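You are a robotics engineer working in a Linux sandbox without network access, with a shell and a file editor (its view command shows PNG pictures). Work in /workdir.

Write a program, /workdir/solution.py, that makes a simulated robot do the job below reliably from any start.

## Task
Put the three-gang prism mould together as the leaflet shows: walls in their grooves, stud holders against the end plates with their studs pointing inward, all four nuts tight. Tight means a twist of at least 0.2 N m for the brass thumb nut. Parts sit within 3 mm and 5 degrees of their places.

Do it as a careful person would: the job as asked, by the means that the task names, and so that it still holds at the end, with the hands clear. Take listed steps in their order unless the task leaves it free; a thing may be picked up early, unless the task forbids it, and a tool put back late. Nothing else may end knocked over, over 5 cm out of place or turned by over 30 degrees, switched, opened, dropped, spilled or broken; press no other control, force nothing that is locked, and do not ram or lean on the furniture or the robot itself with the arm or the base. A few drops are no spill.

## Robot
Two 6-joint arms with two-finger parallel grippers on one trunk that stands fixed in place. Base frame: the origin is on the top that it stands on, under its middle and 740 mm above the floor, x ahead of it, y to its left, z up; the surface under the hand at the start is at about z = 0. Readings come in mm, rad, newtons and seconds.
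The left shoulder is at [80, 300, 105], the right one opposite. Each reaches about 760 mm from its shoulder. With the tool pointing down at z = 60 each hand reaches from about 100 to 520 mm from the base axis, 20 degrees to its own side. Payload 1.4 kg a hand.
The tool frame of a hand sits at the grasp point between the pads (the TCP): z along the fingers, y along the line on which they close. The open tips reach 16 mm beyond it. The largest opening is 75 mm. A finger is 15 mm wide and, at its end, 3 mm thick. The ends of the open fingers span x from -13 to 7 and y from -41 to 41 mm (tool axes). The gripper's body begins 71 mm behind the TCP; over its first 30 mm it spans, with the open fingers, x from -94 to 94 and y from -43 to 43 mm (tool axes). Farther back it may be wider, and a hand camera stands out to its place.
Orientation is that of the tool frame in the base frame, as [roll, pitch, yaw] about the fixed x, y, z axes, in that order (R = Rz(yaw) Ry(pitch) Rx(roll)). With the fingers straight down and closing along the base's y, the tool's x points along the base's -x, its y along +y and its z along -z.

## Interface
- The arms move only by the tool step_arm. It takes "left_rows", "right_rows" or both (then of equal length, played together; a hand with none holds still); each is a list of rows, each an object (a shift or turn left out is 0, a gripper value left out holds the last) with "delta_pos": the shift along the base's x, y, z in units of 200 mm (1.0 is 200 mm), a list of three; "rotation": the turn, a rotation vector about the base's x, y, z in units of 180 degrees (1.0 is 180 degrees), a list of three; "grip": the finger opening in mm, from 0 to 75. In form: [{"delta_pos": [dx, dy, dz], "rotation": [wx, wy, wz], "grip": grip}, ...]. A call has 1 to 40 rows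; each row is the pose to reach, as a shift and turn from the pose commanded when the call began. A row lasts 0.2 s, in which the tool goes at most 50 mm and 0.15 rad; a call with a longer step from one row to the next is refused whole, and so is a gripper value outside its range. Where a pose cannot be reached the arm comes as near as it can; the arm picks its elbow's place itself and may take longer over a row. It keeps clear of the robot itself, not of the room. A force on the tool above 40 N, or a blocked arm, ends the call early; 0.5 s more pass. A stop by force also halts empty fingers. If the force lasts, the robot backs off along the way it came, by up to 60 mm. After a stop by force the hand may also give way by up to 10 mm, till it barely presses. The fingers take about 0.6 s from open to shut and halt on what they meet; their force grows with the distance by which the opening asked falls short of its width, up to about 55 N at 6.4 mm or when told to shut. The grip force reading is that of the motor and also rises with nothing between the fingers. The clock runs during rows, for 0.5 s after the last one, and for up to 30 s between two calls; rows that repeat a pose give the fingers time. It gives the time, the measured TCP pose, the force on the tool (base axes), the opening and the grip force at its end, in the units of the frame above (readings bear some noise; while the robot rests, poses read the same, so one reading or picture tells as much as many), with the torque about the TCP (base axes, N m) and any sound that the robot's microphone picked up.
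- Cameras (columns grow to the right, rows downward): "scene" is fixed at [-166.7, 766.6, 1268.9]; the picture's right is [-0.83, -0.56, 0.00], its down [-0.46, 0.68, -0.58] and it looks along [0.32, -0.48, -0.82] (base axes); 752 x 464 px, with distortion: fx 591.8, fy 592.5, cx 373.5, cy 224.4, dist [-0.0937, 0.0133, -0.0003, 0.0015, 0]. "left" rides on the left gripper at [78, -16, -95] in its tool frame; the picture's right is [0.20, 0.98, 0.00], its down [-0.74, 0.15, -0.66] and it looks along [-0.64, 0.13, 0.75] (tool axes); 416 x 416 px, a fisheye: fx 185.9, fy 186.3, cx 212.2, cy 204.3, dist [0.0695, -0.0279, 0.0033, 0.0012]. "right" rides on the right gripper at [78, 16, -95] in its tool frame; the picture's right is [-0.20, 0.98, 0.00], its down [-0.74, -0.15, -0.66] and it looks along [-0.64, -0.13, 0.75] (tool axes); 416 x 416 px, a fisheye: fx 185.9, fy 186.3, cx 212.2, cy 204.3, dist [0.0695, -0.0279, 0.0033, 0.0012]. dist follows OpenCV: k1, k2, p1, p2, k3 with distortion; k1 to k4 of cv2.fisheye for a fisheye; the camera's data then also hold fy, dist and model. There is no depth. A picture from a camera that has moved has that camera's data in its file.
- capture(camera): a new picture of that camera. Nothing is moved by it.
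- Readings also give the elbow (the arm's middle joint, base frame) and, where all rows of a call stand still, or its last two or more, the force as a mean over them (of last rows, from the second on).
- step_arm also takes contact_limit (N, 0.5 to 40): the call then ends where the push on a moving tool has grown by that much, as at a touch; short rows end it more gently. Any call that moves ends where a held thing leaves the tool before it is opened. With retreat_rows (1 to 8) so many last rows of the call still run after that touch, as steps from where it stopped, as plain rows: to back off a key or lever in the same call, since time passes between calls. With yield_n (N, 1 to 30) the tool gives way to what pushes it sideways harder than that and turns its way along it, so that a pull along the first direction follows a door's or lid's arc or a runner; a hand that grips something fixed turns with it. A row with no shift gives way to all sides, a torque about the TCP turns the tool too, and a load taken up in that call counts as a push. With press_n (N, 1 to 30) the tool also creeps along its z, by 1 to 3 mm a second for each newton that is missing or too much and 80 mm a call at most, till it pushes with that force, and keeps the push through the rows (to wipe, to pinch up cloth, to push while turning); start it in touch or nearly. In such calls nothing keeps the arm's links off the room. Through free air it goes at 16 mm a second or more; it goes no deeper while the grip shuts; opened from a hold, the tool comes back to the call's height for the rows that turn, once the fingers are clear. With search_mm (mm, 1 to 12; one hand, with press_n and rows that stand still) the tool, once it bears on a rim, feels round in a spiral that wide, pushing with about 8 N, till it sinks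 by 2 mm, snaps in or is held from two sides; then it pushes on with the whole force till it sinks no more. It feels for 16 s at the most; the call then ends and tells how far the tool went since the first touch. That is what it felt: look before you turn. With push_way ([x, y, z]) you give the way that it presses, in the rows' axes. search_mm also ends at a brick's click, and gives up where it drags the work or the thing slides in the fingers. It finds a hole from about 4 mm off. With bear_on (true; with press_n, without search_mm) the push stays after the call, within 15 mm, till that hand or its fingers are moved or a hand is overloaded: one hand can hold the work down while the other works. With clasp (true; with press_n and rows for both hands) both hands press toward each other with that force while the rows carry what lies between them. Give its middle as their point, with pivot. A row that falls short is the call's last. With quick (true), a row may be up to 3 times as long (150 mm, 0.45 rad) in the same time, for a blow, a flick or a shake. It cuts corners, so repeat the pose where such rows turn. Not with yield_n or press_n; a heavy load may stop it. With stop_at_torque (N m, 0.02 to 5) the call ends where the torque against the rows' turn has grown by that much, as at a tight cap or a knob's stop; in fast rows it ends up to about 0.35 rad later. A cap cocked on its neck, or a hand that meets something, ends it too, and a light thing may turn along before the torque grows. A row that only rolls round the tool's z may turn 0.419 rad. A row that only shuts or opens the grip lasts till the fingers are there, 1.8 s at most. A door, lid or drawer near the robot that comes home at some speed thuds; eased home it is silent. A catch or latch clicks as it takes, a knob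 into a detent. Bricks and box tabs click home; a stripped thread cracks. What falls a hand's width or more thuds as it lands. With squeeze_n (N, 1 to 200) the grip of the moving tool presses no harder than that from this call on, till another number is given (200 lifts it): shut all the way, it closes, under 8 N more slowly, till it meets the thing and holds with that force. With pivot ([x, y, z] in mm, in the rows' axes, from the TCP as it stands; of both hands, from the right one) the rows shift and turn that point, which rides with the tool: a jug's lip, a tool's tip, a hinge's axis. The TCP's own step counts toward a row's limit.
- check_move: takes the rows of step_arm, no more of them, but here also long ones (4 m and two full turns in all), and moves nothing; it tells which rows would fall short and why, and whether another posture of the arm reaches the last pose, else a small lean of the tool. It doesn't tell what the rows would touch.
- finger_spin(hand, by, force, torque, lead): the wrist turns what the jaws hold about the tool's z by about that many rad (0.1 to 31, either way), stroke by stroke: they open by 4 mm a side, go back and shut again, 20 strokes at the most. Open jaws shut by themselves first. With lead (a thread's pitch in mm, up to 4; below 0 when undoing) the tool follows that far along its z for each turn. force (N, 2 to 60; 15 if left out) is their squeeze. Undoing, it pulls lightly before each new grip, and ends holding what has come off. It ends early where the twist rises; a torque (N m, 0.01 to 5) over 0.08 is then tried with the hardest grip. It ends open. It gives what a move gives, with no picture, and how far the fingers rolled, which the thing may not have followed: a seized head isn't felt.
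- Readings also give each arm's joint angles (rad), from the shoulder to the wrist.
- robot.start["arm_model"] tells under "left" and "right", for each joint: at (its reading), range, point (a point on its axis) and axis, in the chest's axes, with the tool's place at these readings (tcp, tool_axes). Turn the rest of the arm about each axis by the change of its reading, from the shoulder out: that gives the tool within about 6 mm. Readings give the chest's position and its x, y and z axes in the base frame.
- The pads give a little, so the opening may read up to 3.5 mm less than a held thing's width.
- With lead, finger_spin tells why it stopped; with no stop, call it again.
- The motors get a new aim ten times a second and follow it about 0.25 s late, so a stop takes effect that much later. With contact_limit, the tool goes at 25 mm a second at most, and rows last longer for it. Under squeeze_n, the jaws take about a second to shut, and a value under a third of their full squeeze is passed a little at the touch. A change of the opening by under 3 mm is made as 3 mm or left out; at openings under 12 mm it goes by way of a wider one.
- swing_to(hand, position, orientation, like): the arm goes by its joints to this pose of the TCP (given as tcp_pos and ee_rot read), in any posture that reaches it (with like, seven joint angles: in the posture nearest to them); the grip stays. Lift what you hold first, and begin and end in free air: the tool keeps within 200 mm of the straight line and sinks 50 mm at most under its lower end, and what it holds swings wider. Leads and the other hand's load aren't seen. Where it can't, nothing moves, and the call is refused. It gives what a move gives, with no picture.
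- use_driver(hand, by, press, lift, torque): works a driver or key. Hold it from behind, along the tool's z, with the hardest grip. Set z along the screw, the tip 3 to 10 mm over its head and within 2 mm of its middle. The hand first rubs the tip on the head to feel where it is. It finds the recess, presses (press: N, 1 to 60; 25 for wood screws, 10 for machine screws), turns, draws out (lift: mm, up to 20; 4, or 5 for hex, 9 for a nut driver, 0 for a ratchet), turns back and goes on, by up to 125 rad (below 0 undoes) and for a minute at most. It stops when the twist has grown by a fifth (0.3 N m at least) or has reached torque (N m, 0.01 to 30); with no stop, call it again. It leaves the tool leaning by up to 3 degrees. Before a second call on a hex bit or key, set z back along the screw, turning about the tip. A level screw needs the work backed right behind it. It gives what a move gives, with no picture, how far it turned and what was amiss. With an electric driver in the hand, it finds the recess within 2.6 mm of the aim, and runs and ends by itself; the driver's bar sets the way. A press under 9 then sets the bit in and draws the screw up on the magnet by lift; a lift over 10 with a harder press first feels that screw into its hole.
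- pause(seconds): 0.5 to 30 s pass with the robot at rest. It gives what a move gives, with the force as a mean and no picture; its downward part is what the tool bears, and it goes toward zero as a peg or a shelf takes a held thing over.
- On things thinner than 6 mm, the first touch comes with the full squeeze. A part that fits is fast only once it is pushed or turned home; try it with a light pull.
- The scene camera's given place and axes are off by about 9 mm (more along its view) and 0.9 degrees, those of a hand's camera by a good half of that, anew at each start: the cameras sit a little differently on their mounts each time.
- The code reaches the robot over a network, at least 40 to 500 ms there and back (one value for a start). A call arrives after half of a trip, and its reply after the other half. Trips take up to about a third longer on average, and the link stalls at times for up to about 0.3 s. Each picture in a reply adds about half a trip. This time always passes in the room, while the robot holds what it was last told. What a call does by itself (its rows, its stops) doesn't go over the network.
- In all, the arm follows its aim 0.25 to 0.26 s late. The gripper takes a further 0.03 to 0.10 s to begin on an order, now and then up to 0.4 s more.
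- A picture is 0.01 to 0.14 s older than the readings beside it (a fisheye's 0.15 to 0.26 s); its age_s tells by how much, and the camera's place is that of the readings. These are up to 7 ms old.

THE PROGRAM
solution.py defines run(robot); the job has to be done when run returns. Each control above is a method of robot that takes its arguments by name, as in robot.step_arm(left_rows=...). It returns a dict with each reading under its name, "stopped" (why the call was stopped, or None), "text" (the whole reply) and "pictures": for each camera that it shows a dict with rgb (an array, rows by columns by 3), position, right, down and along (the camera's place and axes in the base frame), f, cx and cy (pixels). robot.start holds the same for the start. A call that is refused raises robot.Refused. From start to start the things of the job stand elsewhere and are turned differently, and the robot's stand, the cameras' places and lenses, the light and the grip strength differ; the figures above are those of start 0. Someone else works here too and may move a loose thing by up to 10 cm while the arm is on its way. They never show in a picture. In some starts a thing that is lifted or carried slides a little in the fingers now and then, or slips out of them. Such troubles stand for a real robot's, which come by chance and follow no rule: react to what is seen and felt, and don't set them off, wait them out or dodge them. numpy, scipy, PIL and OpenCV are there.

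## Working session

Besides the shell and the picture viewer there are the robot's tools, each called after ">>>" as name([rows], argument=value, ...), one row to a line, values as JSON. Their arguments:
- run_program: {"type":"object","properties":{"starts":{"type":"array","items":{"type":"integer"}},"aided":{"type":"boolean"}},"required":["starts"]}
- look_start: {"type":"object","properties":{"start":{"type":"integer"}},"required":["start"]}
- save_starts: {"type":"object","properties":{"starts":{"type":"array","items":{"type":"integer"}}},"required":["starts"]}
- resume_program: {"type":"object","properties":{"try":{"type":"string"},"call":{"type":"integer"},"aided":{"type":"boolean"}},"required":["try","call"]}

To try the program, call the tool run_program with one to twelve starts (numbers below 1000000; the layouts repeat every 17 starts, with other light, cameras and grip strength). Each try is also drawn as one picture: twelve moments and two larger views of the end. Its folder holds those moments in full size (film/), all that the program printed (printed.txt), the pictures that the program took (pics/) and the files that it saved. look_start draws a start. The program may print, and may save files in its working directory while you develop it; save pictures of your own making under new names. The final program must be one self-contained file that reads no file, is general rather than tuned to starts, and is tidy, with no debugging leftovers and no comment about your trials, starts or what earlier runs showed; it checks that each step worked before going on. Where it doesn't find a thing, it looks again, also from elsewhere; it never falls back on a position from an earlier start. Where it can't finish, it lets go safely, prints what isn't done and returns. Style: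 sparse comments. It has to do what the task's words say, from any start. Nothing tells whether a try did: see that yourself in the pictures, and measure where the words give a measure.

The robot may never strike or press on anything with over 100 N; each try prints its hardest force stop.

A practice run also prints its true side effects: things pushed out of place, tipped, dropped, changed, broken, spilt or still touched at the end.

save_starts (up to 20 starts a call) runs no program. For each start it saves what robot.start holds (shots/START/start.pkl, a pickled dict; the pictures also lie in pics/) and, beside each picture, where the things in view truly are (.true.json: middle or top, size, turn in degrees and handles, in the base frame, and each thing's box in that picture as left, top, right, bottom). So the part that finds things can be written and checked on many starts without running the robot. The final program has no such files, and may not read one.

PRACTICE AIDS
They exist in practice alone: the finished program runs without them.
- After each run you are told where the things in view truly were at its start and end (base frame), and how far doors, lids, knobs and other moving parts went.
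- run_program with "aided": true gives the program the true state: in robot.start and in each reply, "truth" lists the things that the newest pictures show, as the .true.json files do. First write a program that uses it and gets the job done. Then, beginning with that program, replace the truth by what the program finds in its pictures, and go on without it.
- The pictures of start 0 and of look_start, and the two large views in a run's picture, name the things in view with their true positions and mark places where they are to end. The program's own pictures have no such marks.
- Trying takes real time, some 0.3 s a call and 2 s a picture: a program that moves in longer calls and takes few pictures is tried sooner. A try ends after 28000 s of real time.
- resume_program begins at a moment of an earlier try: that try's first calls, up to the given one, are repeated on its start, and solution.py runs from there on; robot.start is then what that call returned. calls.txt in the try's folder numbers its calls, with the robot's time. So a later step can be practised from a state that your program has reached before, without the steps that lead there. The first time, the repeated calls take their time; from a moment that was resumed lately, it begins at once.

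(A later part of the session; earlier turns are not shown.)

```bash
cd /workdir; ls; wc -l src/*.py dev/*.py; cat src/a_geometry.py src/b_shapes.py
```

```text
dev
pics
runs
shots
solution.py
src
start0
tmp
  164 src/a_geometry.py
  175 src/b_shapes.py
  289 src/c_view.py
  142 src/d_arm.py
  113 src/e_plan.py
  174 src/f_bench.py
  180 src/g_handle.py
   44 dev/exp.py
   26 dev/geo0.py
   84 dev/hooks.py
    6 dev/load.py
   22 dev/phys.py
   14 dev/pre.py
   13 dev/sheet.py
   40 dev/viz.py
 1486 total
from itertools import product

import cv2
import numpy as np
from scipy.spatial import ConvexHull, cKDTree
from scipy.spatial.transform import Rotation

X, Y, Z = np.eye(3)
DEG = np.pi / 180


# ---------------------------------------------------------------- geometry

def unit(v):
    return v / (np.linalg.norm(v, axis=-1, keepdims=True) + 1e-12)


def rot(vec):
    return Rotation.from_rotvec(vec).as_matrix()


def rotvec(R):
    return Rotation.from_matrix(R).as_rotvec()


def frame(pos=(0, 0, 0), turn=(0, 0, 0)):
    """A 4x4 pose from a position and a rotation vector or matrix."""
    T = np.eye(4)
    T[:3, :3] = turn if np.ndim(turn) == 2 else rot(np.array(turn, float))
    T[:3, 3] = pos
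    return T


def flat_pose(x, y, z, yaw):
    return frame((x, y, z), Z * yaw)


def inv(T):
    return frame(-T[:3, :3].T @ T[:3, 3], T[:3, :3].T)


def apply(T, points):
    """Points moved by a pose, or by each pose of a batch."""
    points = np.asarray(points, float)
    origin = T[..., :3, 3] if points.ndim == 1 or T.ndim == 2 else T[..., None, :3, 3]
    return points @ np.swapaxes(T[..., :3, :3], -1, -2) + origin


def shifted(T, d):
    T = np.array(T)
    T[..., :3, 3] += d
    return T


def turned(T, point, vec):
    """T turned about a point."""
    return frame(point, vec) @ frame(-np.asarray(point, float)) @ T


def nudged(T, d):
    """T shifted by d[:3] and turned about its own origin by d[3:], in the outer axes."""
    return frame(T[:3, 3] + d[:3], rot(d[3:]) @ T[:3, :3])


def gap(A, B):
    """The nudge that takes A to B."""
    return np.r_[B[:3, 3] - A[:3, 3], rotvec(B[:3, :3] @ A[:3, :3].T)]


def blend(A, B, t):
    return nudged(A, gap(A, B) * t)


def yaw_of(T):
    return np.arctan2(T[1, 0], T[0, 0])


def wrap(a, period=2 * np.pi):
    return (a + period / 2) % period - period / 2


def turn_angle(a, b, axis):
    """The angle about the axis that takes a towards b."""
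    a = a - (a @ axis)[..., None] * axis
    b = b - (b @ axis)[..., None] * axis
    return np.arctan2(np.cross(a, b) @ axis, np.sum(a * b, -1))


def axis_turns(axis, angles):
    K = np.cross(np.eye(3), axis)
    a = np.asarray(angles)[..., None, None]
    return np.eye(3) + np.sin(a) * K + (1 - np.cos(a)) * (K @ K)


class Chain:
    """Kinematics of one arm: a turntable, three parallel pitch joints, a yaw and a roll joint."""

    def __init__(self, model, chest):
        self.used = [i for i, a in enumerate(model["axis"]) if np.any(a)]
        pick = lambda key: np.array(model[key], float)[self.used]
        self.at, self.range = pick("at"), pick("range")
        self.axis = unit(pick("axis")) @ chest[:3, :3].T
        self.point = apply(chest, pick("point"))
        u, _, vt = np.linalg.svd(np.array(model["tool_axes"]).T)
        self.tool = chest @ frame(model["tcp"], u @ vt)
        a, p = self.axis, self.point
        self.wrist = p[5] + a[5] * ((p[4] - p[5]) @ a[5])
        self.straight = self.at[2] - turn_angle(p[2] - p[1], p[3] - p[2], a[1])

    def links(self, q):
        """The motion of each link from the model's posture; q may be a batch."""
        q = np.asarray(q, float)
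        T = np.broadcast_to(np.eye(4), q.shape[:-1] + (4, 4))
        out = []
        for j in range(6):
            S = np.zeros_like(T)
            S[..., :3, :3] = axis_turns(self.axis[j], q[..., j] - self.at[j])
            S[..., :3, 3] = self.point[j] - S[..., :3, :3] @ self.point[j]
            S[..., 3, 3] = 1
            T = T @ S
            out.append(T)
        return out

    def forward(self, q):
        return self.links(q)[-1] @ self.tool

    def joints(self, q):
        """Points on the joints' axes, and the axes."""
        links = self.links(q)
        points = [L[..., :3, :3] @ p + L[..., :3, 3] for L, p in zip(links, self.point)]
        axes = [L[..., :3, :3] @ a for L, a in zip(links, self.axis)]
        return np.stack(points, -2), np.stack(axes, -2)

    def jacobian(self, q):
        points, axes = self.joints(q)
        return np.vstack([np.cross(axes, self.forward(q)[:3, 3] - points).T, axes.T])

    def inverse(self, T):
        """Joint angles for a batch of poses, and the room left to full stretch (mm) and to the stops (rad)."""
        a, p = self.axis, self.point
        M = T @ inv(self.tool)
        R = M[..., :3, :3]
        wrist = R @ self.wrist + M[..., :3, 3]
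        d1 = turn_angle(self.wrist - p[0], wrist - p[0], a[0])
        back = axis_turns(a[0], -d1)
        R = back @ R
        wrist = (back @ (wrist - p[0])[..., None])[..., 0] + p[0]
        roll = R @ a[5]
        side = np.sign(np.cross(a[4], a[5]) @ a[1])
        d5 = side * (np.arcsin(np.clip(roll @ a[1], -1, 1)) - np.arcsin(a[5] @ a[1]))
        R5 = axis_turns(a[4], d5)
        pitch = turn_angle(R5 @ a[5], roll, a[1])
        Rp = axis_turns(a[1], pitch)
        d6 = turn_angle(a[4], np.swapaxes(Rp @ R5, -1, -2) @ R @ a[4], a[5])
        reach = wrist - Rp @ (self.wrist - p[3]) - p[1]
        upper, fore = p[2] - p[1], p[3] - p[2]
        l1, l2, r = np.linalg.norm(upper), np.linalg.norm(fore), np.linalg.norm(reach, axis=-1)
        bend0 = turn_angle(upper, fore, a[1])
        d3 = np.sign(bend0) * np.arccos(np.clip((r * r - l1 * l1 - l2 * l2) / (2 * l1 * l2), -1, 1)) - bend0
        d2 = turn_angle(upper + axis_turns(a[1], d3) @ fore, reach, a[1])
        q = self.at + np.stack([d1, d2, d3, pitch - d2 - d3, d5, d6], -1)
        middle = self.range.mean(1)
        q = middle + wrap(q - middle)
        return q, l1 + l2 - r, np.minimum(q - self.range[:, 0], self.range[:, 1] - q).min(-1)


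# ---------------------------------------------------------------- shapes of the parts (mm)

PLATE, HEIGHT, BAR = 10.0, 40.0, 10.0
STUD_X, STUD_Y, STUD_TOP = 95.0, 50.0, 68.0
GROOVES = (-75.0, -25.0, 25.0, 75.0)
BAYS = (-50.0, 0.0, 50.0)


class Shape:
    """Edge samples for fitting to pictures, and boxes that stand for the solid."""

    def __init__(self, spacing=3.0):
        self.spacing = spacing
        self.samples = np.zeros((0, 4, 3))
        self.tags = np.zeros(0, "U8")
        self.weights = np.zeros(0)
        self.rods = []
        self.boxes = np.zeros((0, 2, 3))

    def add(self, tag, weight, *columns):
        rows = np.stack(np.broadcast_arrays(*columns), 1).astype(float)
        self.weights = np.r_[self.weights, [weight] * len(rows)]
        self.samples = np.concatenate([self.samples, rows])
        self.tags = np.concatenate([self.tags, [tag] * len(rows)])

    def edge(self, a, b, face, other, tag):
        a, b = np.array(a, float), np.array(b, float)
        length = np.linalg.norm(b - a)
        n = max(1, int(round((length - 2) / self.spacing)))
        t = 0.5 + (np.arange(n) - (n - 1) / 2) * max(length - 2, 0) / n / length
        bevel = 0.15 * (face + other) * (tag != "finger")
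        self.add(tag, np.clip(np.sqrt(20 / n), 0.5, 2), a + t[:, None] * (b - a) - bevel, unit(b - a), face, other)

    def ring(self, centre, radius, face, tag, outward=True):
        n = max(10, int(2 * np.pi * radius / self.spacing))
        u = unit(np.cross(face, (0.3, 0.5, 0.7)))
        radial = axis_turns(face, np.arange(n) * 2 * np.pi / n) @ u
        self.add(tag, 1 if outward else 2, centre + radius * radial, np.cross(face, radial), face, radial if outward else face)

    def prism(self, outline, low, high):
        """An upright prism over a counter-clockwise outline."""
        corners = np.c_[np.array(outline, float), np.zeros(len(outline))]
        along = unit(np.roll(corners, -1, 0) - corners)
        sides = np.cross(along, Z)
        for i, a in enumerate(corners):
            b = corners[(i + 1) % len(corners)]
            self.edge(a + high * Z, b + high * Z, Z, sides[i], "top")
            self.edge(a + low * Z, b + low * Z, -Z, sides[i], "foot")
            if np.cross(along[i - 1], along[i])[2] > 0.9:
                self.edge(a + low * Z, a + high * Z, sides[i - 1], sides[i], "upright")

    def box(self, low, high):
        self.boxes = np.concatenate([self.boxes, [[low, high]]])

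    def block(self, x, y, low, high):
        self.prism([(-x, -y), (x, -y), (x, y), (-x, y)], low, high)
        self.box((-x, -y, low), (x, y, high))

    def rod(self, a, b, radius, tag="rod"):
        self.rods.append((np.array(a, float), np.array(b, float), radius, tag))

    def edges_from(self, eye):
        """Points, tangents, tags and weights of the edges that face an eye given in the shape's frame."""
        P, tangent, face, other = np.moveaxis(self.samples, 1, 0)
        sight = unit(eye - P)
        facing = np.maximum(np.sum(face * sight, 1), np.sum(other * sight, 1))
        weights = self.weights * np.clip(facing / 0.3, 0, 1) * np.where(self.tags == "foot", 0.6, 1)
        parts = [[column[facing > 0.05] for column in (P, tangent, self.tags, weights)]]
        for a, b, radius, tag in self.rods:
            axis = unit(b - a)
            out = (eye - a) - axis * ((eye - a) @ axis)
            c = radius / max(np.linalg.norm(out), radius * 1.001)
            n = max(2, int(np.linalg.norm(b - a) / self.spacing))
            line = a + ((np.arange(n) + 0.5) / n)[:, None] * (b - a)
            for s in (-1, 1):
                rim = radius * (c * unit(out) + s * np.sqrt(1 - c * c) * np.cross(axis, unit(out)))
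                parts.append((line + rim, np.tile(axis, (n, 1)), np.array([tag] * n), np.full(n, min(1, 1.5 * np.sqrt(1 - c * c)))))
        return [np.concatenate(column) for column in zip(*parts)]


def rounded(x, y, radius):
    return [((x - radius) * sx + radius * np.cos(a), (y - radius) * sy + radius * np.sin(a))
            for k, (sx, sy) in enumerate([(1, 1), (-1, 1), (-1, -1), (1, -1)])
            for a in (k + np.linspace(0, 1, 4)) * np.pi / 2]


def make_shapes():
    """Every long part lies along its x; a part's origin is the middle of its foot."""
    base = Shape(4.0)
    base.prism(rounded(125, 100, 8), 0, PLATE)
    base.box((-123, -98, 0), (123, 98, PLATE))
    for x in (-STUD_X, STUD_X):
        for y in (-STUD_Y, STUD_Y):
            base.rod((x, y, PLATE + 1), (x, y, STUD_TOP - 2), 3.0)
            base.box((x - 2, y - 2, PLATE), (x + 2, y + 2, STUD_TOP))

    end = Shape()
    notches = [c for g in GROOVES[::-1] for c in ((g + 5.5, 7), (g + 5.5, 3), (g - 5.5, 3), (g - 5.5, 7))]
    end.prism([(-88, -7), (88, -7), (88, 7)] + notches + [(-88, 7)], 0, HEIGHT)
    end.box((-88, -7, 0), (88, 3, HEIGHT))
    limits = [-88] + [g + s for g in GROOVES for s in (-5.5, 5.5)] + [88]
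    for a, b in zip(limits[::2], limits[1::2]):
        end.box((a, 2, 0), (b, 7, HEIGHT))

    bar = Shape()
    bar.block(88, 15, 0, BAR)
    for x in (-STUD_Y, STUD_Y):
        end.ring(np.array((x, 0, HEIGHT)), 3.3, Z, "hole", outward=False)
        bar.ring(np.array((x, 0, BAR)), 3.3, Z, "hole", outward=False)

    wall = Shape()
    wall.block(91.5, 5, 0, HEIGHT)

    holder = Shape(2.0)
    holder.block(19.5, 4, 0, 39)
    holder.rod((0, 5, 19.5), (0, 18, 19.5), 3.0)
    holder.box((-2, 4, 17.5), (2, 19, 21.5))

    nut = Shape(2.0)
    nut.ring(16 * Z, 13, Z, "top")
    nut.ring(0 * Z, 13, -Z, "foot")
    nut.ring(16 * Z, 3.2, Z, "hole", outward=False)
    nut.rod(Z, 15 * Z, 13, "upright")
    nut.box((-11.5, -5.5, 0), (11.5, 5.5, 16))
    nut.box((-5.5, -11.5, 0), (5.5, 11.5, 16))
    nut.box((-9, -9, 0), (9, 9, 16))

    rack = Shape(4.0)
    rack.block(64, 90, 0, 8)
    for slot in (-60, 0, 60):
        for y in (slot - 7.5, slot + 7.5):
            rack.box((-64, y - 3, 8), (64, y + 3, 16))

    leaflet = Shape(10.0)
    leaflet.block(210, 150, -3, 0)
    leaflet.box((-210, -150, -90), (210, 150, 0))
    return dict(base=base, end=end, wall=wall, holder=holder, bar=bar, nut=nut, rack=rack, leaflet=leaflet)


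SHAPES = make_shapes()


def blocked(points, eye, boxes):
    """Which points the boxes hide from the eye."""
    d = (eye - points)[:, None]
    d = np.where(np.abs(d) < 1e-9, 1e-9, d)
    a = (boxes[:, 0] + 0.25 - points[:, None]) / d
    b = (boxes[:, 1] - 0.25 - points[:, None]) / d
    enter, leave = np.minimum(a, b).max(-1), np.maximum(a, b).min(-1)
    return ((enter < leave) & (leave > 0) & (enter < 1)).any(1)


# The hand, in the tool's frame. A finger's points are (x, thickness from its pad, z).
FINGER_OUTLINE = [(-46.6, 1.7, -30.6), (-16.8, 0, 4), (-5.1, 0, 16.4), (4.8, 0, 16.4),
                  (6.2, 2.1, 16.4), (6.2, 7.1, -11.3), (6.6, 23.1, -50.8)]
FINGER_HULLS = [[(x, t, z) for x, z, thick in levels for t in (0, thick)] for levels in (
    [(6.5, 16.5, 2.3), (-5.2, 16.5, 2.3), (-17, 4, 4), (6.5, -11.3, 7.3), (-30, -11.3, 6)],
    [(6.5, -11.3, 7.3), (-30, -11.3, 6), (7, -51, 25), (7, -72, 25), (-68, -58, 20), (-68, -72, 20)])]
RAIL = [(x, y, z) for x in (-94, 4) for y in (-45, 45) for z in (-58, -95)]


def finger_points(points, side, opening):
    points = np.array(points, float)
    return np.c_[points[:, 0], side * (points[:, 1] + opening / 2), points[:, 2]]


def finger_shape(opening):
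    shape = Shape(2.0)
    for side in (-1, 1):
        corners = finger_points(FINGER_OUTLINE, side, opening)
        for a, b in zip(corners, corners[1:]):
            shape.edge(a, b, X, X, "finger")
    return shape
```

```bash
cd /workdir; cat src/c_view.py src/d_arm.py
```

```text
# ---------------------------------------------------------------- pictures and edge fitting

def sample(image, uv):
    flat = uv.reshape(-1, 2).astype(np.float32)
    pad = -len(flat) % 512
    grid = np.concatenate([flat, np.zeros((pad, 2), np.float32)]).reshape(-1, 512, 2)
    values = cv2.remap(image, grid, None, cv2.INTER_LINEAR, borderMode=cv2.BORDER_REPLICATE)
    return values.reshape((-1,) + image.shape[2:])[:len(flat)].reshape(uv.shape[:-1] + image.shape[2:])


class View:
    """A picture with its lens, its pose and a mask of the pixels that show the room."""

    def __init__(self, picture):
        self.rgb = np.asarray(picture["rgb"])
        self.fisheye = picture.get("model") == "fisheye"
        self.focal = np.array([picture["f"], picture.get("fy", picture["f"])])
        self.centre = np.array([picture["cx"], picture["cy"]])
        self.dist = np.array(picture.get("dist", np.zeros(5)), float)
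        u, _, vt = np.linalg.svd(np.stack([picture["right"], picture["down"], picture["along"]], 1))
        self.pose = frame(picture["position"], u @ vt)
        h, w = self.rgb.shape[:2]
        self.mask = np.zeros((h, w), np.uint8)
        self.mask[3:-3, 3:-3] = 1
        if self.fisheye:
            v, u = np.mgrid[:h, :w]
            self.mask &= np.hypot(u - self.centre[0], v - self.centre[1]) < 1.13 * self.focal[0]
        self.clear, self.hand = self.mask, []
        self.image = self.rgb.astype(np.float32)
        self.fields = {}

    def project(self, P):
        """Pixels of points given in the camera's frame."""
        x, y, z, k = P[..., 0], P[..., 1], P[..., 2], self.dist
        if self.fisheye:
            r = np.hypot(x, y) + 1e-9
            angle = np.minimum(np.arctan2(r, z), 1.6)
            t = angle * angle
            scale = angle * (1 + t * (k[0] + t * (k[1] + t * (k[2] + t * k[3])))) / r
            return np.stack([x * scale, y * scale], -1) * self.focal + self.centre
        a, b = np.clip(x / np.maximum(z, 1), -1.2, 1.2), np.clip(y / np.maximum(z, 1), -1.2, 1.2)
        t = a * a + b * b
        scale = 1 + t * (k[0] + t * (k[1] + t * k[4]))
        return np.stack([a * scale + 2 * k[2] * a * b + k[3] * (t + 2 * a * a),
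                         b * scale + 2 * k[3] * a * b + k[2] * (t + 2 * b * b)], -1) * self.focal + self.centre

    def pixels(self, points):
        return self.project(apply(inv(self.pose), points))

    def rays(self, uv):
        """Unit directions, in the camera's frame, of pixels."""
        uv = np.asarray(uv, float)
        guess = (uv - self.centre) / self.focal
        for _ in range(8):
            r = np.linalg.norm(guess, axis=-1, keepdims=True) + 1e-9
            ray = np.concatenate([guess * np.sin(r) / r, np.cos(r)] if self.fisheye else [guess, np.ones_like(r)], -1)
            guess = guess + (uv - self.project(100 * ray)) / self.focal
        return unit(ray)

    def shows(self, uv, mask):
        h, w = mask.shape
        u, v = np.rint(uv[..., 0]).astype(int), np.rint(uv[..., 1]).astype(int)
        return mask[np.clip(v, 0, h - 1), np.clip(u, 0, w - 1)] > 0

    def sees(self, points):
        """Which points lie in the picture and not behind the hand."""
        P = apply(inv(self.pose), points)
        uv = self.project(P)
        seen = self.shows(uv, self.mask) & (P[:, 2] > 0)
        for planes in self.hand:
            doubt = np.flatnonzero(seen & ~self.shows(uv, self.clear))
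            rate = P[doubt] @ planes[:, :3].T
            t = (1.2 - planes[:, 3]) / np.where(np.abs(rate) < 1e-9, 1e-9, rate)
            enter, leave = np.where(rate < 0, t, 0).max(1), np.where(rate < 0, 1, t).min(1)
            seen[doubt] = enter > np.minimum(leave, 1)
        return seen

    def field(self, blur):
        """Thinned edges as vectors at twice their angle, spread by a blur."""
        if not self.fields:
            image = cv2.GaussianBlur(self.image, (0, 0), 0.8)
            gx, gy = [steps(cv2.Sobel(image, -1, dx, 1 - dx, scale=1 / 8), image) for dx in (1, 0)]
            xx, xy, yy = np.sum(gx * gx, -1), np.sum(gx * gy, -1), np.sum(gy * gy, -1)
            level = cv2.blur(image.mean(-1), (9, 9)) / 100 + 0.2
            strength, angle = np.sqrt(np.hypot(xx - yy, 2 * xy) / level), np.arctan2(2 * xy, xx - yy)
            grid = np.stack(np.meshgrid(*[np.arange(n, dtype=np.float32) for n in strength.shape[::-1]]), -1)
            across = np.stack([np.cos(angle / 2), np.sin(angle / 2)], -1)
            ridge = np.maximum(*[cv2.remap(strength, grid + s * across, None, cv2.INTER_LINEAR) for s in (-1, 1)]) <= strength
            self.fields[0] = (clearness(strength) * ridge * self.mask)[..., None] * np.stack([np.cos(angle), np.sin(angle)], -1)
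        if blur not in self.fields:
            self.fields[blur] = cv2.GaussianBlur(self.fields[0], (0, 0), blur) * (2.5 * blur)
        return self.fields[blur]

    def match(self, blur, uv, normal):
        """How well the picture shows edges with these normals at these pixels: about 1 on a clear edge."""
        found = sample(self.field(blur), uv)
        return np.minimum(found[..., 0] * (normal[..., 0] ** 2 - normal[..., 1] ** 2) + found[..., 1] * 2 * normal[..., 0] * normal[..., 1], 1)


def steps(change, colour):
    """A change of colour, weighted so that a change of tint counts more than one of light."""
    light = change.mean(-1, keepdims=True)
    return np.concatenate([light, 1.15 * (change - light * colour / (colour.mean(-1, keepdims=True) + 5))], -1)


def clearness(strength):
    return strength ** 2 / (strength ** 2 + 4.0 ** 2)


class Edges:
    """The edges of some parts as a view should show them, and the steps in colour found across them."""
    STEP = 0.5

    def __init__(self, view, parts, others, pivot):
        eye = view.pose[:3, 3]
        columns = []
        for shape, T in parts:
            P, tangent, tags, weight = shape.edges_from(apply(inv(T), eye))
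            columns.append((apply(T, P), tangent @ T[:3, :3].T, tags, weight))
        P, tangent, tags, weight = [np.concatenate(c) for c in zip(*columns)]
        keep = view.sees(P)
        for shape, T in list(parts) + list(others):
            if len(shape.boxes):
                keep[keep] = ~blocked(apply(inv(T), P[keep]), apply(inv(T), eye), shape.boxes)
        P, tangent, tags = P[keep], tangent[keep], tags[keep]
        uv = view.pixels(P)
        slope = np.stack([view.pixels(P + 0.01 * e) - uv for e in (X, Y, Z)], -1) / 0.01
        along = np.einsum("nij,nj->ni", slope, tangent)
        stretch = np.linalg.norm(along, axis=1)
        along = unit(along)
        normal = along[:, ::-1] * (1, -1)
        self.view, self.points, self.tags, self.uv, self.normal, self.stretch = view, P, tags, uv, normal, stretch
        self.motion = np.concatenate([slope, np.cross((P - pivot)[:, None], slope)], -1)
        self.jacobian = np.einsum("ni,nij->nj", normal, self.motion)
        self.offsets = np.arange(-5, 5.01, self.STEP)
        if not len(P):
            self.strength = np.zeros((0, len(self.offsets)))
            self.weight = np.zeros(0)
            return
        line = uv[:, None] + self.offsets[:, None] * normal[:, None]
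        spread = np.clip(stretch, 0.7, 1.5)[:, None, None] * along[:, None]
        spread[tags == "hole"] *= 0.5
        profile = sum(sample(view.image, line + s * spread) for s in (-1, 0, 1)) / 3
        profile = cv2.GaussianBlur(profile, (7, 1), 1.0)
        change = steps(np.gradient(profile, self.STEP, axis=1), profile)
        level = np.sqrt(profile.mean(-1).mean(-1, keepdims=True) / 100 + 0.2)
        self.strength = np.linalg.norm(change, axis=-1) / level * view.shows(line, view.mask)
        self.weight = weight[keep] * np.clip(stretch * 1.2, 0.05, 1) * self.apart()

    def apart(self):
        """Low for samples that run too close beside another edge to be told from it."""
        _, near = cKDTree(self.uv).query(self.uv, [k + 1 for k in range(min(14, len(self.uv)))])
        d = self.uv[near] - self.uv[:, None]
        across = np.abs(np.sum(d * self.normal[:, None], -1))
        beside = np.sum(d * d, -1) - across ** 2 < (2.2 * np.maximum(self.stretch, 0.5)[:, None]) ** 2
        beside &= (np.abs(np.sum(self.normal[near] * self.normal[:, None], -1)) > 0.8) & (across > 0.45)
        nearest = np.where(beside, across, 9).min(1)
        return np.clip((nearest - 1.5) / 2.5, 0.1, 1)

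    def peaks(self, count=4):
        """Offsets and strengths of the strongest steps across each sample."""
        s = self.strength
        mid, left, right = s[:, 1:-1], s[:, :-2], s[:, 2:]
        height = np.where((mid >= left) & (mid > right) & (left > 0) & (right > 0), mid, 0)
        place = self.offsets[1:-1] + self.STEP * 0.5 * (left - right) / np.minimum(left - 2 * mid + right, -1e-6)
        best = np.argsort(-height, 1)[:, :count]
        return np.take_along_axis(place, best, 1), np.take_along_axis(height, best, 1)


def search(edges, spread, rng):
    """Distinct nudges from a normal prior, best first, that lay the edges on those of their pictures."""
    n = spread.shape[1]
    total = sum(e.weight.sum() for e in edges)
    picks = [(e, rng.choice(len(e.uv), 1 + int(160 * e.weight.sum() / total), p=e.weight / e.weight.sum())) for e in edges if len(e.uv)]
    J = np.concatenate([e.jacobian[i] for e, i in picks]) @ spread
    metric = J.T @ J / len(J)

    def score(tries, blur):
        found = [e.view.match(blur, e.uv[i] + (tries @ (e.motion[i] @ spread).reshape(-1, n).T).reshape(len(tries), -1, 2), e.normal[i])
                 for e, i in picks]
        return np.concatenate(found, 1).mean(1) - 0.005 * np.sum(tries * tries, 1)

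    size = np.sqrt(np.trace(metric))
    blurs = [b for b in (6.0, 3.5, 2.0) if b < size / 2.2] + [1.2, 1.2, 1.2]
    kept = rng.normal(size=(int(np.clip(150 * size, 400, 2500)), n)) * 1.2
    kept = kept[np.argsort(-score(kept, blurs[0]))[:40]]
    for blur, count in zip(blurs, np.geomspace(36, 12, len(blurs)).astype(int)):
        stride = np.linalg.cholesky(np.linalg.inv(metric * n / (1.3 * blur) ** 2 + 3 * np.eye(n)))
        tries = kept[:, None] + (rng.normal(size=(len(kept), 24, n)) * np.linspace(0, 1.5, 24)[:, None]) @ stride.T
        scores = score(tries.reshape(-1, n), blur).reshape(len(kept), -1)
        kept = tries[np.arange(len(kept)), scores.argmax(1)][np.argsort(-scores.max(1))[:count]]
    distinct = []
    for u in kept:
        if all((u - v) @ metric @ (u - v) > 1.0 for v in distinct):
            distinct.append(u)
    return [spread @ u for u in distinct]


class Fit:
    """Moves parts as one body, within a prior given as a 6 x n square root of a covariance, onto a picture's edges."""

    def __init__(self, views, parts, spread, pivot, others=(), seek=3):
        self.pivot, self.spread = np.array(pivot, float), spread
        self.look = lambda: [Edges(v, [(s, self.moved(T)) for s, T in parts], others, self.pivot + self.nudge[:3]) for v in views]
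        self.nudge = np.zeros(6)
        self.support = self.seen = 0.0
        self.merit = -1.0
        self.info = np.zeros((6, 6))
        self.edges = self.look()
        if sum(len(e.uv) for e in self.edges) < 8:
            return
        best = dict(vars(self))
        for self.nudge in search(self.edges, spread, np.random.default_rng(0))[:seek] if seek else [self.nudge]:
            if self.settle() and self.merit > best["merit"]:
                best = dict(vars(self))
            if best["support"] > 0.9:
                break
        vars(self).update(best)

    def settle(self):
        for widths in ((1.6, 1.3, 1.1), (1.0, 0.8, 0.7)):
            self.edges = self.look()
            if sum(len(e.uv) for e in self.edges) < 8:
                return False
            self.refine(widths)
        return True

    def moved(self, T):
        centre = frame(self.pivot)
        return nudged(centre, self.nudge) @ inv(centre) @ T

    def refine(self, widths):
        edges = [e for e in self.edges if len(e.uv)]
        J = np.concatenate([e.jacobian for e in edges])
        weight = np.concatenate([e.weight for e in edges])
        place, height = [np.concatenate(c) for c in zip(*[e.peaks() for e in edges])]
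        rows, step = np.arange(len(J)), np.zeros(6)
        A = J @ self.spread
        now = np.linalg.lstsq(self.spread, self.nudge, rcond=None)[0]
        for width in np.repeat(widths, 2):
            miss = place - (J @ step)[:, None]
            trust = clearness(height) / (1 + (miss / width) ** 2) ** 2
            best = np.argmax(trust * (0.5 + height / (height.max(1, keepdims=True) + 1e-6)), 1)
            w = weight * trust[rows, best] / 0.8 ** 2
            u = np.linalg.solve(A.T @ (w[:, None] * A) + np.eye(len(now)), A.T @ (w * place[rows, best]) - now)
            step = self.spread @ u
        self.nudge = np.r_[self.nudge[:3] + step[:3], rotvec(rot(step[3:]) @ rot(self.nudge[3:]))]
        self.info = J.T @ (w[:, None] * J)
        self.miss = miss[rows, best]
        self.hit = (np.abs(self.miss) < 1.0) * np.clip(height[rows, best] / 2.0 - 0.5, 0, 1)
        self.tags = np.concatenate([e.tags for e in edges])
        self.points = np.concatenate([e.points for e in edges])
        self.weight = weight
        self.seen = weight.sum()
        self.support = weight @ self.hit / self.seen
        self.merit = weight @ (self.hit * clearness(height[rows, best]) * (1 - self.miss ** 2 / 2)) / self.seen - 0.005 * np.sum((now + u) ** 2)


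def prior(shift, turn):
    """Independent standard deviations in mm and degrees, each one number or three."""
    sigma = np.r_[np.ones(3) * shift, np.ones(3) * turn * DEG]
    return np.diag(sigma)[:, sigma > 0]


def about(spread, pivot, other):
    """A prior about one pivot as one about another."""
    return np.vstack([spread[:3] + np.cross(spread[3:].T, np.subtract(other, pivot)).T, spread[3:]])


def joined(*spreads):
    """The prior of the sum of independent nudges."""
    values, vectors = np.linalg.eigh(sum(s @ s.T for s in spreads))
    return (vectors * np.sqrt(np.maximum(values, 0)))[:, values > 1e-10]


def mask_hand(view, mount, opening):
    """Takes the hand's own fingers and body out of the view's mask, and notes how far off they are."""
    hulls = [finger_points(h, side, opening) for h in FINGER_HULLS for side in (-1, 1)] + [np.array(RAIL, float)]
    hulls.append(np.array([(x, y, z) for x in (-75, -12) for y in (-30, 30) for z in (-90, -200)], float))
    hidden = np.zeros_like(view.mask)
    for corners in hulls:
        corners = apply(inv(mount), corners)
        t = np.linspace(0, 1, 4)[:, None, None, None]
        uv = view.project((corners[:, None] * t + corners * (1 - t)).reshape(-1, 3))
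        cv2.fillConvexPoly(hidden, cv2.convexHull(np.rint(uv).astype(np.int32)), 1)
        view.hand.append(ConvexHull(corners).equations)
    view.clear = view.mask & (1 - cv2.dilate(hidden, cv2.getStructuringElement(cv2.MORPH_ELLIPSE, (7, 7))))


# ---------------------------------------------------------------- one arm

DOWN = np.diag([-1.0, 1.0, -1.0])
STIFFNESS = np.array([80.0, 80.0, 80.0, 10.0, 10.0, 10.0])
FRICTION = np.array([6, 11, 10, 7, 7, 7]) / 1000
# Joint offsets (rad), give of the four loaded joints (rad per N m) and shift of the arm's foot (mm).
ERROR_MEAN = np.r_[np.zeros(6), 0.0015, 0.008, 0.011, 0.015, np.zeros(3)]
ERROR_SPREAD = np.r_[0.02, 0.02, 0.03, 0.045, 0.035, 0.035, 0.002, 0.004, 0.008, 0.01, 8, 5, 6]


def camera_mount(name):
    side = 1 if name == "right" else -1
    along = unit(np.array([-0.643, -0.133 * side, 0.7545]))
    right = np.array([-0.203 * side, 0.979, 0])
    right = unit(right - along * (along @ right))
    return frame((78, 16 * side, -95), np.stack([right, np.cross(along, right), along], 1))


class Arm:
    """Moves an arm by its joints, and corrects its readings by a model of its errors that pictures teach."""

    def __init__(self, robot, name):
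        self.robot, self.name = robot, name
        self.side = 1 if name == "left" else -1
        chest = frame(robot.start["chest position"], np.array(robot.start["chest axes"], float).T)
        self.chain = Chain(robot.start["arm_model"][name], chest)
        self.error = ERROR_MEAN.copy()
        self.mount = camera_mount(name)
        self.load = (0.0, np.zeros(3))
        self.part = self.held = None
        self.opening = 75.0
        self.home = self.chain.inverse(frame((270, self.side * 400, 190), rot(Z * self.side * 0.44) @ rot(-0.25 * Y) @ DOWN))[0]
        self.parked = True
        self.note(robot.start)
        self.aim = self.q.copy()

    def note(self, reply):
        read = lambda key: reply[self.name + key]
        pose = frame(read("_tcp_pos"), Rotation.from_euler("xyz", read("_ee_rot")).as_matrix())
        q = np.array(read("_joint angles"), float)[self.chain.used]
        trust = np.repeat((0.0007 / 0.15, 0.0007 / 0.001), 3)
        J = trust[:, None] * self.chain.jacobian(q)
        self.q = q + np.linalg.solve(J.T @ J + np.eye(6), J.T @ (trust * gap(self.chain.forward(q), pose)))
        self.width, self.force = read("_gripper_width"), np.array(read("_contact_force"), float)
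        self.reply = reply

    def torques(self, q, own=True):
        """Gravity's torque on each joint (N m) from the load and, if asked, the arm's own weight."""
        points, axes = self.chain.joints(q)
        tool = self.chain.forward(q)
        weights = [(apply(tool, self.load[1]), self.load[0], 6)]
        if own:
            weights += [(points[..., 1:3, :].mean(-2), 1.2, 2), (points[..., 2:4, :].mean(-2), 1.0, 3), (points[..., 3, :], 0.45, 4),
                        (apply(tool, (-44, 0, -166)), 0.4, 5), (apply(tool, (-35, 0, -100)), 0.9, 6)]
        return sum(np.sum(axes * np.cross(at[..., None, :] - points, -0.00981 * mass * Z), -1) * (np.arange(6) < borne)
                   for at, mass, borne in weights)

    def bend(self, q):
        return self.error[:6] + np.r_[0, self.error[6:10], 0] * self.torques(q)

    def pose(self, q=None):
        """Where the tool truly is at these readings of the joints."""
        q = self.q if q is None else q
        return shifted(self.chain.forward(q + self.bend(q)), self.error[10:])

    def error_slope(self, q):
        J = self.chain.jacobian(q + self.bend(q))
        return np.hstack([J, (J * self.torques(q))[:, 1:5], np.eye(6)[:, :3]])

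    def solve(self, T):
        """Joint readings for a batch of tool poses, and the room (rad) that is left to the joints' stops."""
        true, stretch, _ = self.chain.inverse(shifted(T, -self.error[10:]))
        q = true - self.bend(true - self.bend(true))
        low, high = self.chain.range.T
        low = np.maximum(low, np.where(np.arange(6) == 2, self.chain.straight + 0.2, low))
        room = np.minimum(q - low, high - q).min(-1)
        return q, np.where(stretch > 1, room, stretch / 200 - 0.2)

    def aim_for(self, q):
        """The command under which the joints come to these readings with the load."""
        return q - self.torques(q, own=False) / STIFFNESS

    def drag(self, q):
        """How far the joints trail their command by friction."""
        return FRICTION + 0.15 * np.abs(self.aim_for(q) - q)

    def play(self, aims, grip=None, **options):
        """Commands these joint angles, one to a row; False if the robot stopped short."""
        if grip is not None:
            self.opening = grip
        aims = np.atleast_2d(aims)
        while len(aims):
            start = self.chain.forward(self.aim)
            steps = np.array([gap(start, T) for T in self.chain.forward(aims[:40])])
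            steps = steps[:max(1, np.argmax(np.r_[np.linalg.norm(steps[:, 3:], axis=1) > 2.8, True]))]
            rows = [dict(delta_pos=list(d[:3] / 200), rotation=list(d[3:] / np.pi)) for d in steps]
            if grip is not None:
                rows[0]["grip"] = float(grip)
            self.note(self.robot.step_arm(**{self.name + "_rows": rows}, **options))
            self.aim, aims = aims[len(steps) - 1], aims[len(steps):]
            if self.reply["stopped"]:
                self.aim = self.q.copy()
                return False
        return True

    def glide(self, aims, speed=200.0, rest=0, **options):
        """Commands a path through these joint angles that starts and ends gently (speed in mm/s)."""
        knots = np.vstack([self.aim, aims])
        t = np.linspace(0, len(knots) - 1, 20 * len(knots))
        path = np.stack([np.interp(t, np.arange(len(knots)), column) for column in knots.T], 1)
        poses = self.chain.forward(path)
        shift = np.linalg.norm(np.diff(poses[:, :3, 3], axis=0), axis=1)
        turn = np.linalg.norm(np.diff(poses[:, :3, :3], axis=0), axis=(1, 2)) / np.sqrt(2)
        length = np.r_[0, np.cumsum(np.maximum(shift, 310 * turn) + 1e-9)]
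        count = int(np.ceil(length[-1] / (0.2 * speed))) + (2 if length[-1] > 0.2 * speed else 0)
        pace = np.minimum(1, np.minimum(np.arange(count) + 0.6, np.arange(count)[::-1] + 0.6) / 2)
        marks = np.cumsum(pace) / pace.sum() * length[-1]
        rows = np.stack([np.interp(marks, length, column) for column in path.T], 1)
        return self.play(np.vstack([rows] + [rows[-1]] * rest), **options)

    def anchor(self, aim):
        """Gives an absolute command, after a call that has moved the command by itself."""
        T = self.chain.forward(aim)
        self.aim = np.array(aim)
        self.note(self.robot.swing_to(hand=self.name, position=list(T[:3, 3]), like=list(self.reply[self.name + "_joint angles"]),
                                      orientation=list(Rotation.from_matrix(T[:3, :3]).as_euler("xyz"))))

    def press(self, force, search=0, rows=2):
        """Pushes down, feeling round for the way in if asked, and then rests on what it has met."""
        self.play([self.aim] * rows, press_n=force, push_way=[0, 0, -1], **(dict(search_mm=search) if search else {}))
        self.anchor(self.q)

    def grip(self, opening, rows=3, **options):
        return self.play([self.aim] * rows, opening, **options)

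    def look(self):
        view = View(self.robot.capture(camera=self.name)["pictures"][self.name])
        view.pose = self.pose() @ self.mount
        mask_hand(view, self.mount, self.width)
        return view
```

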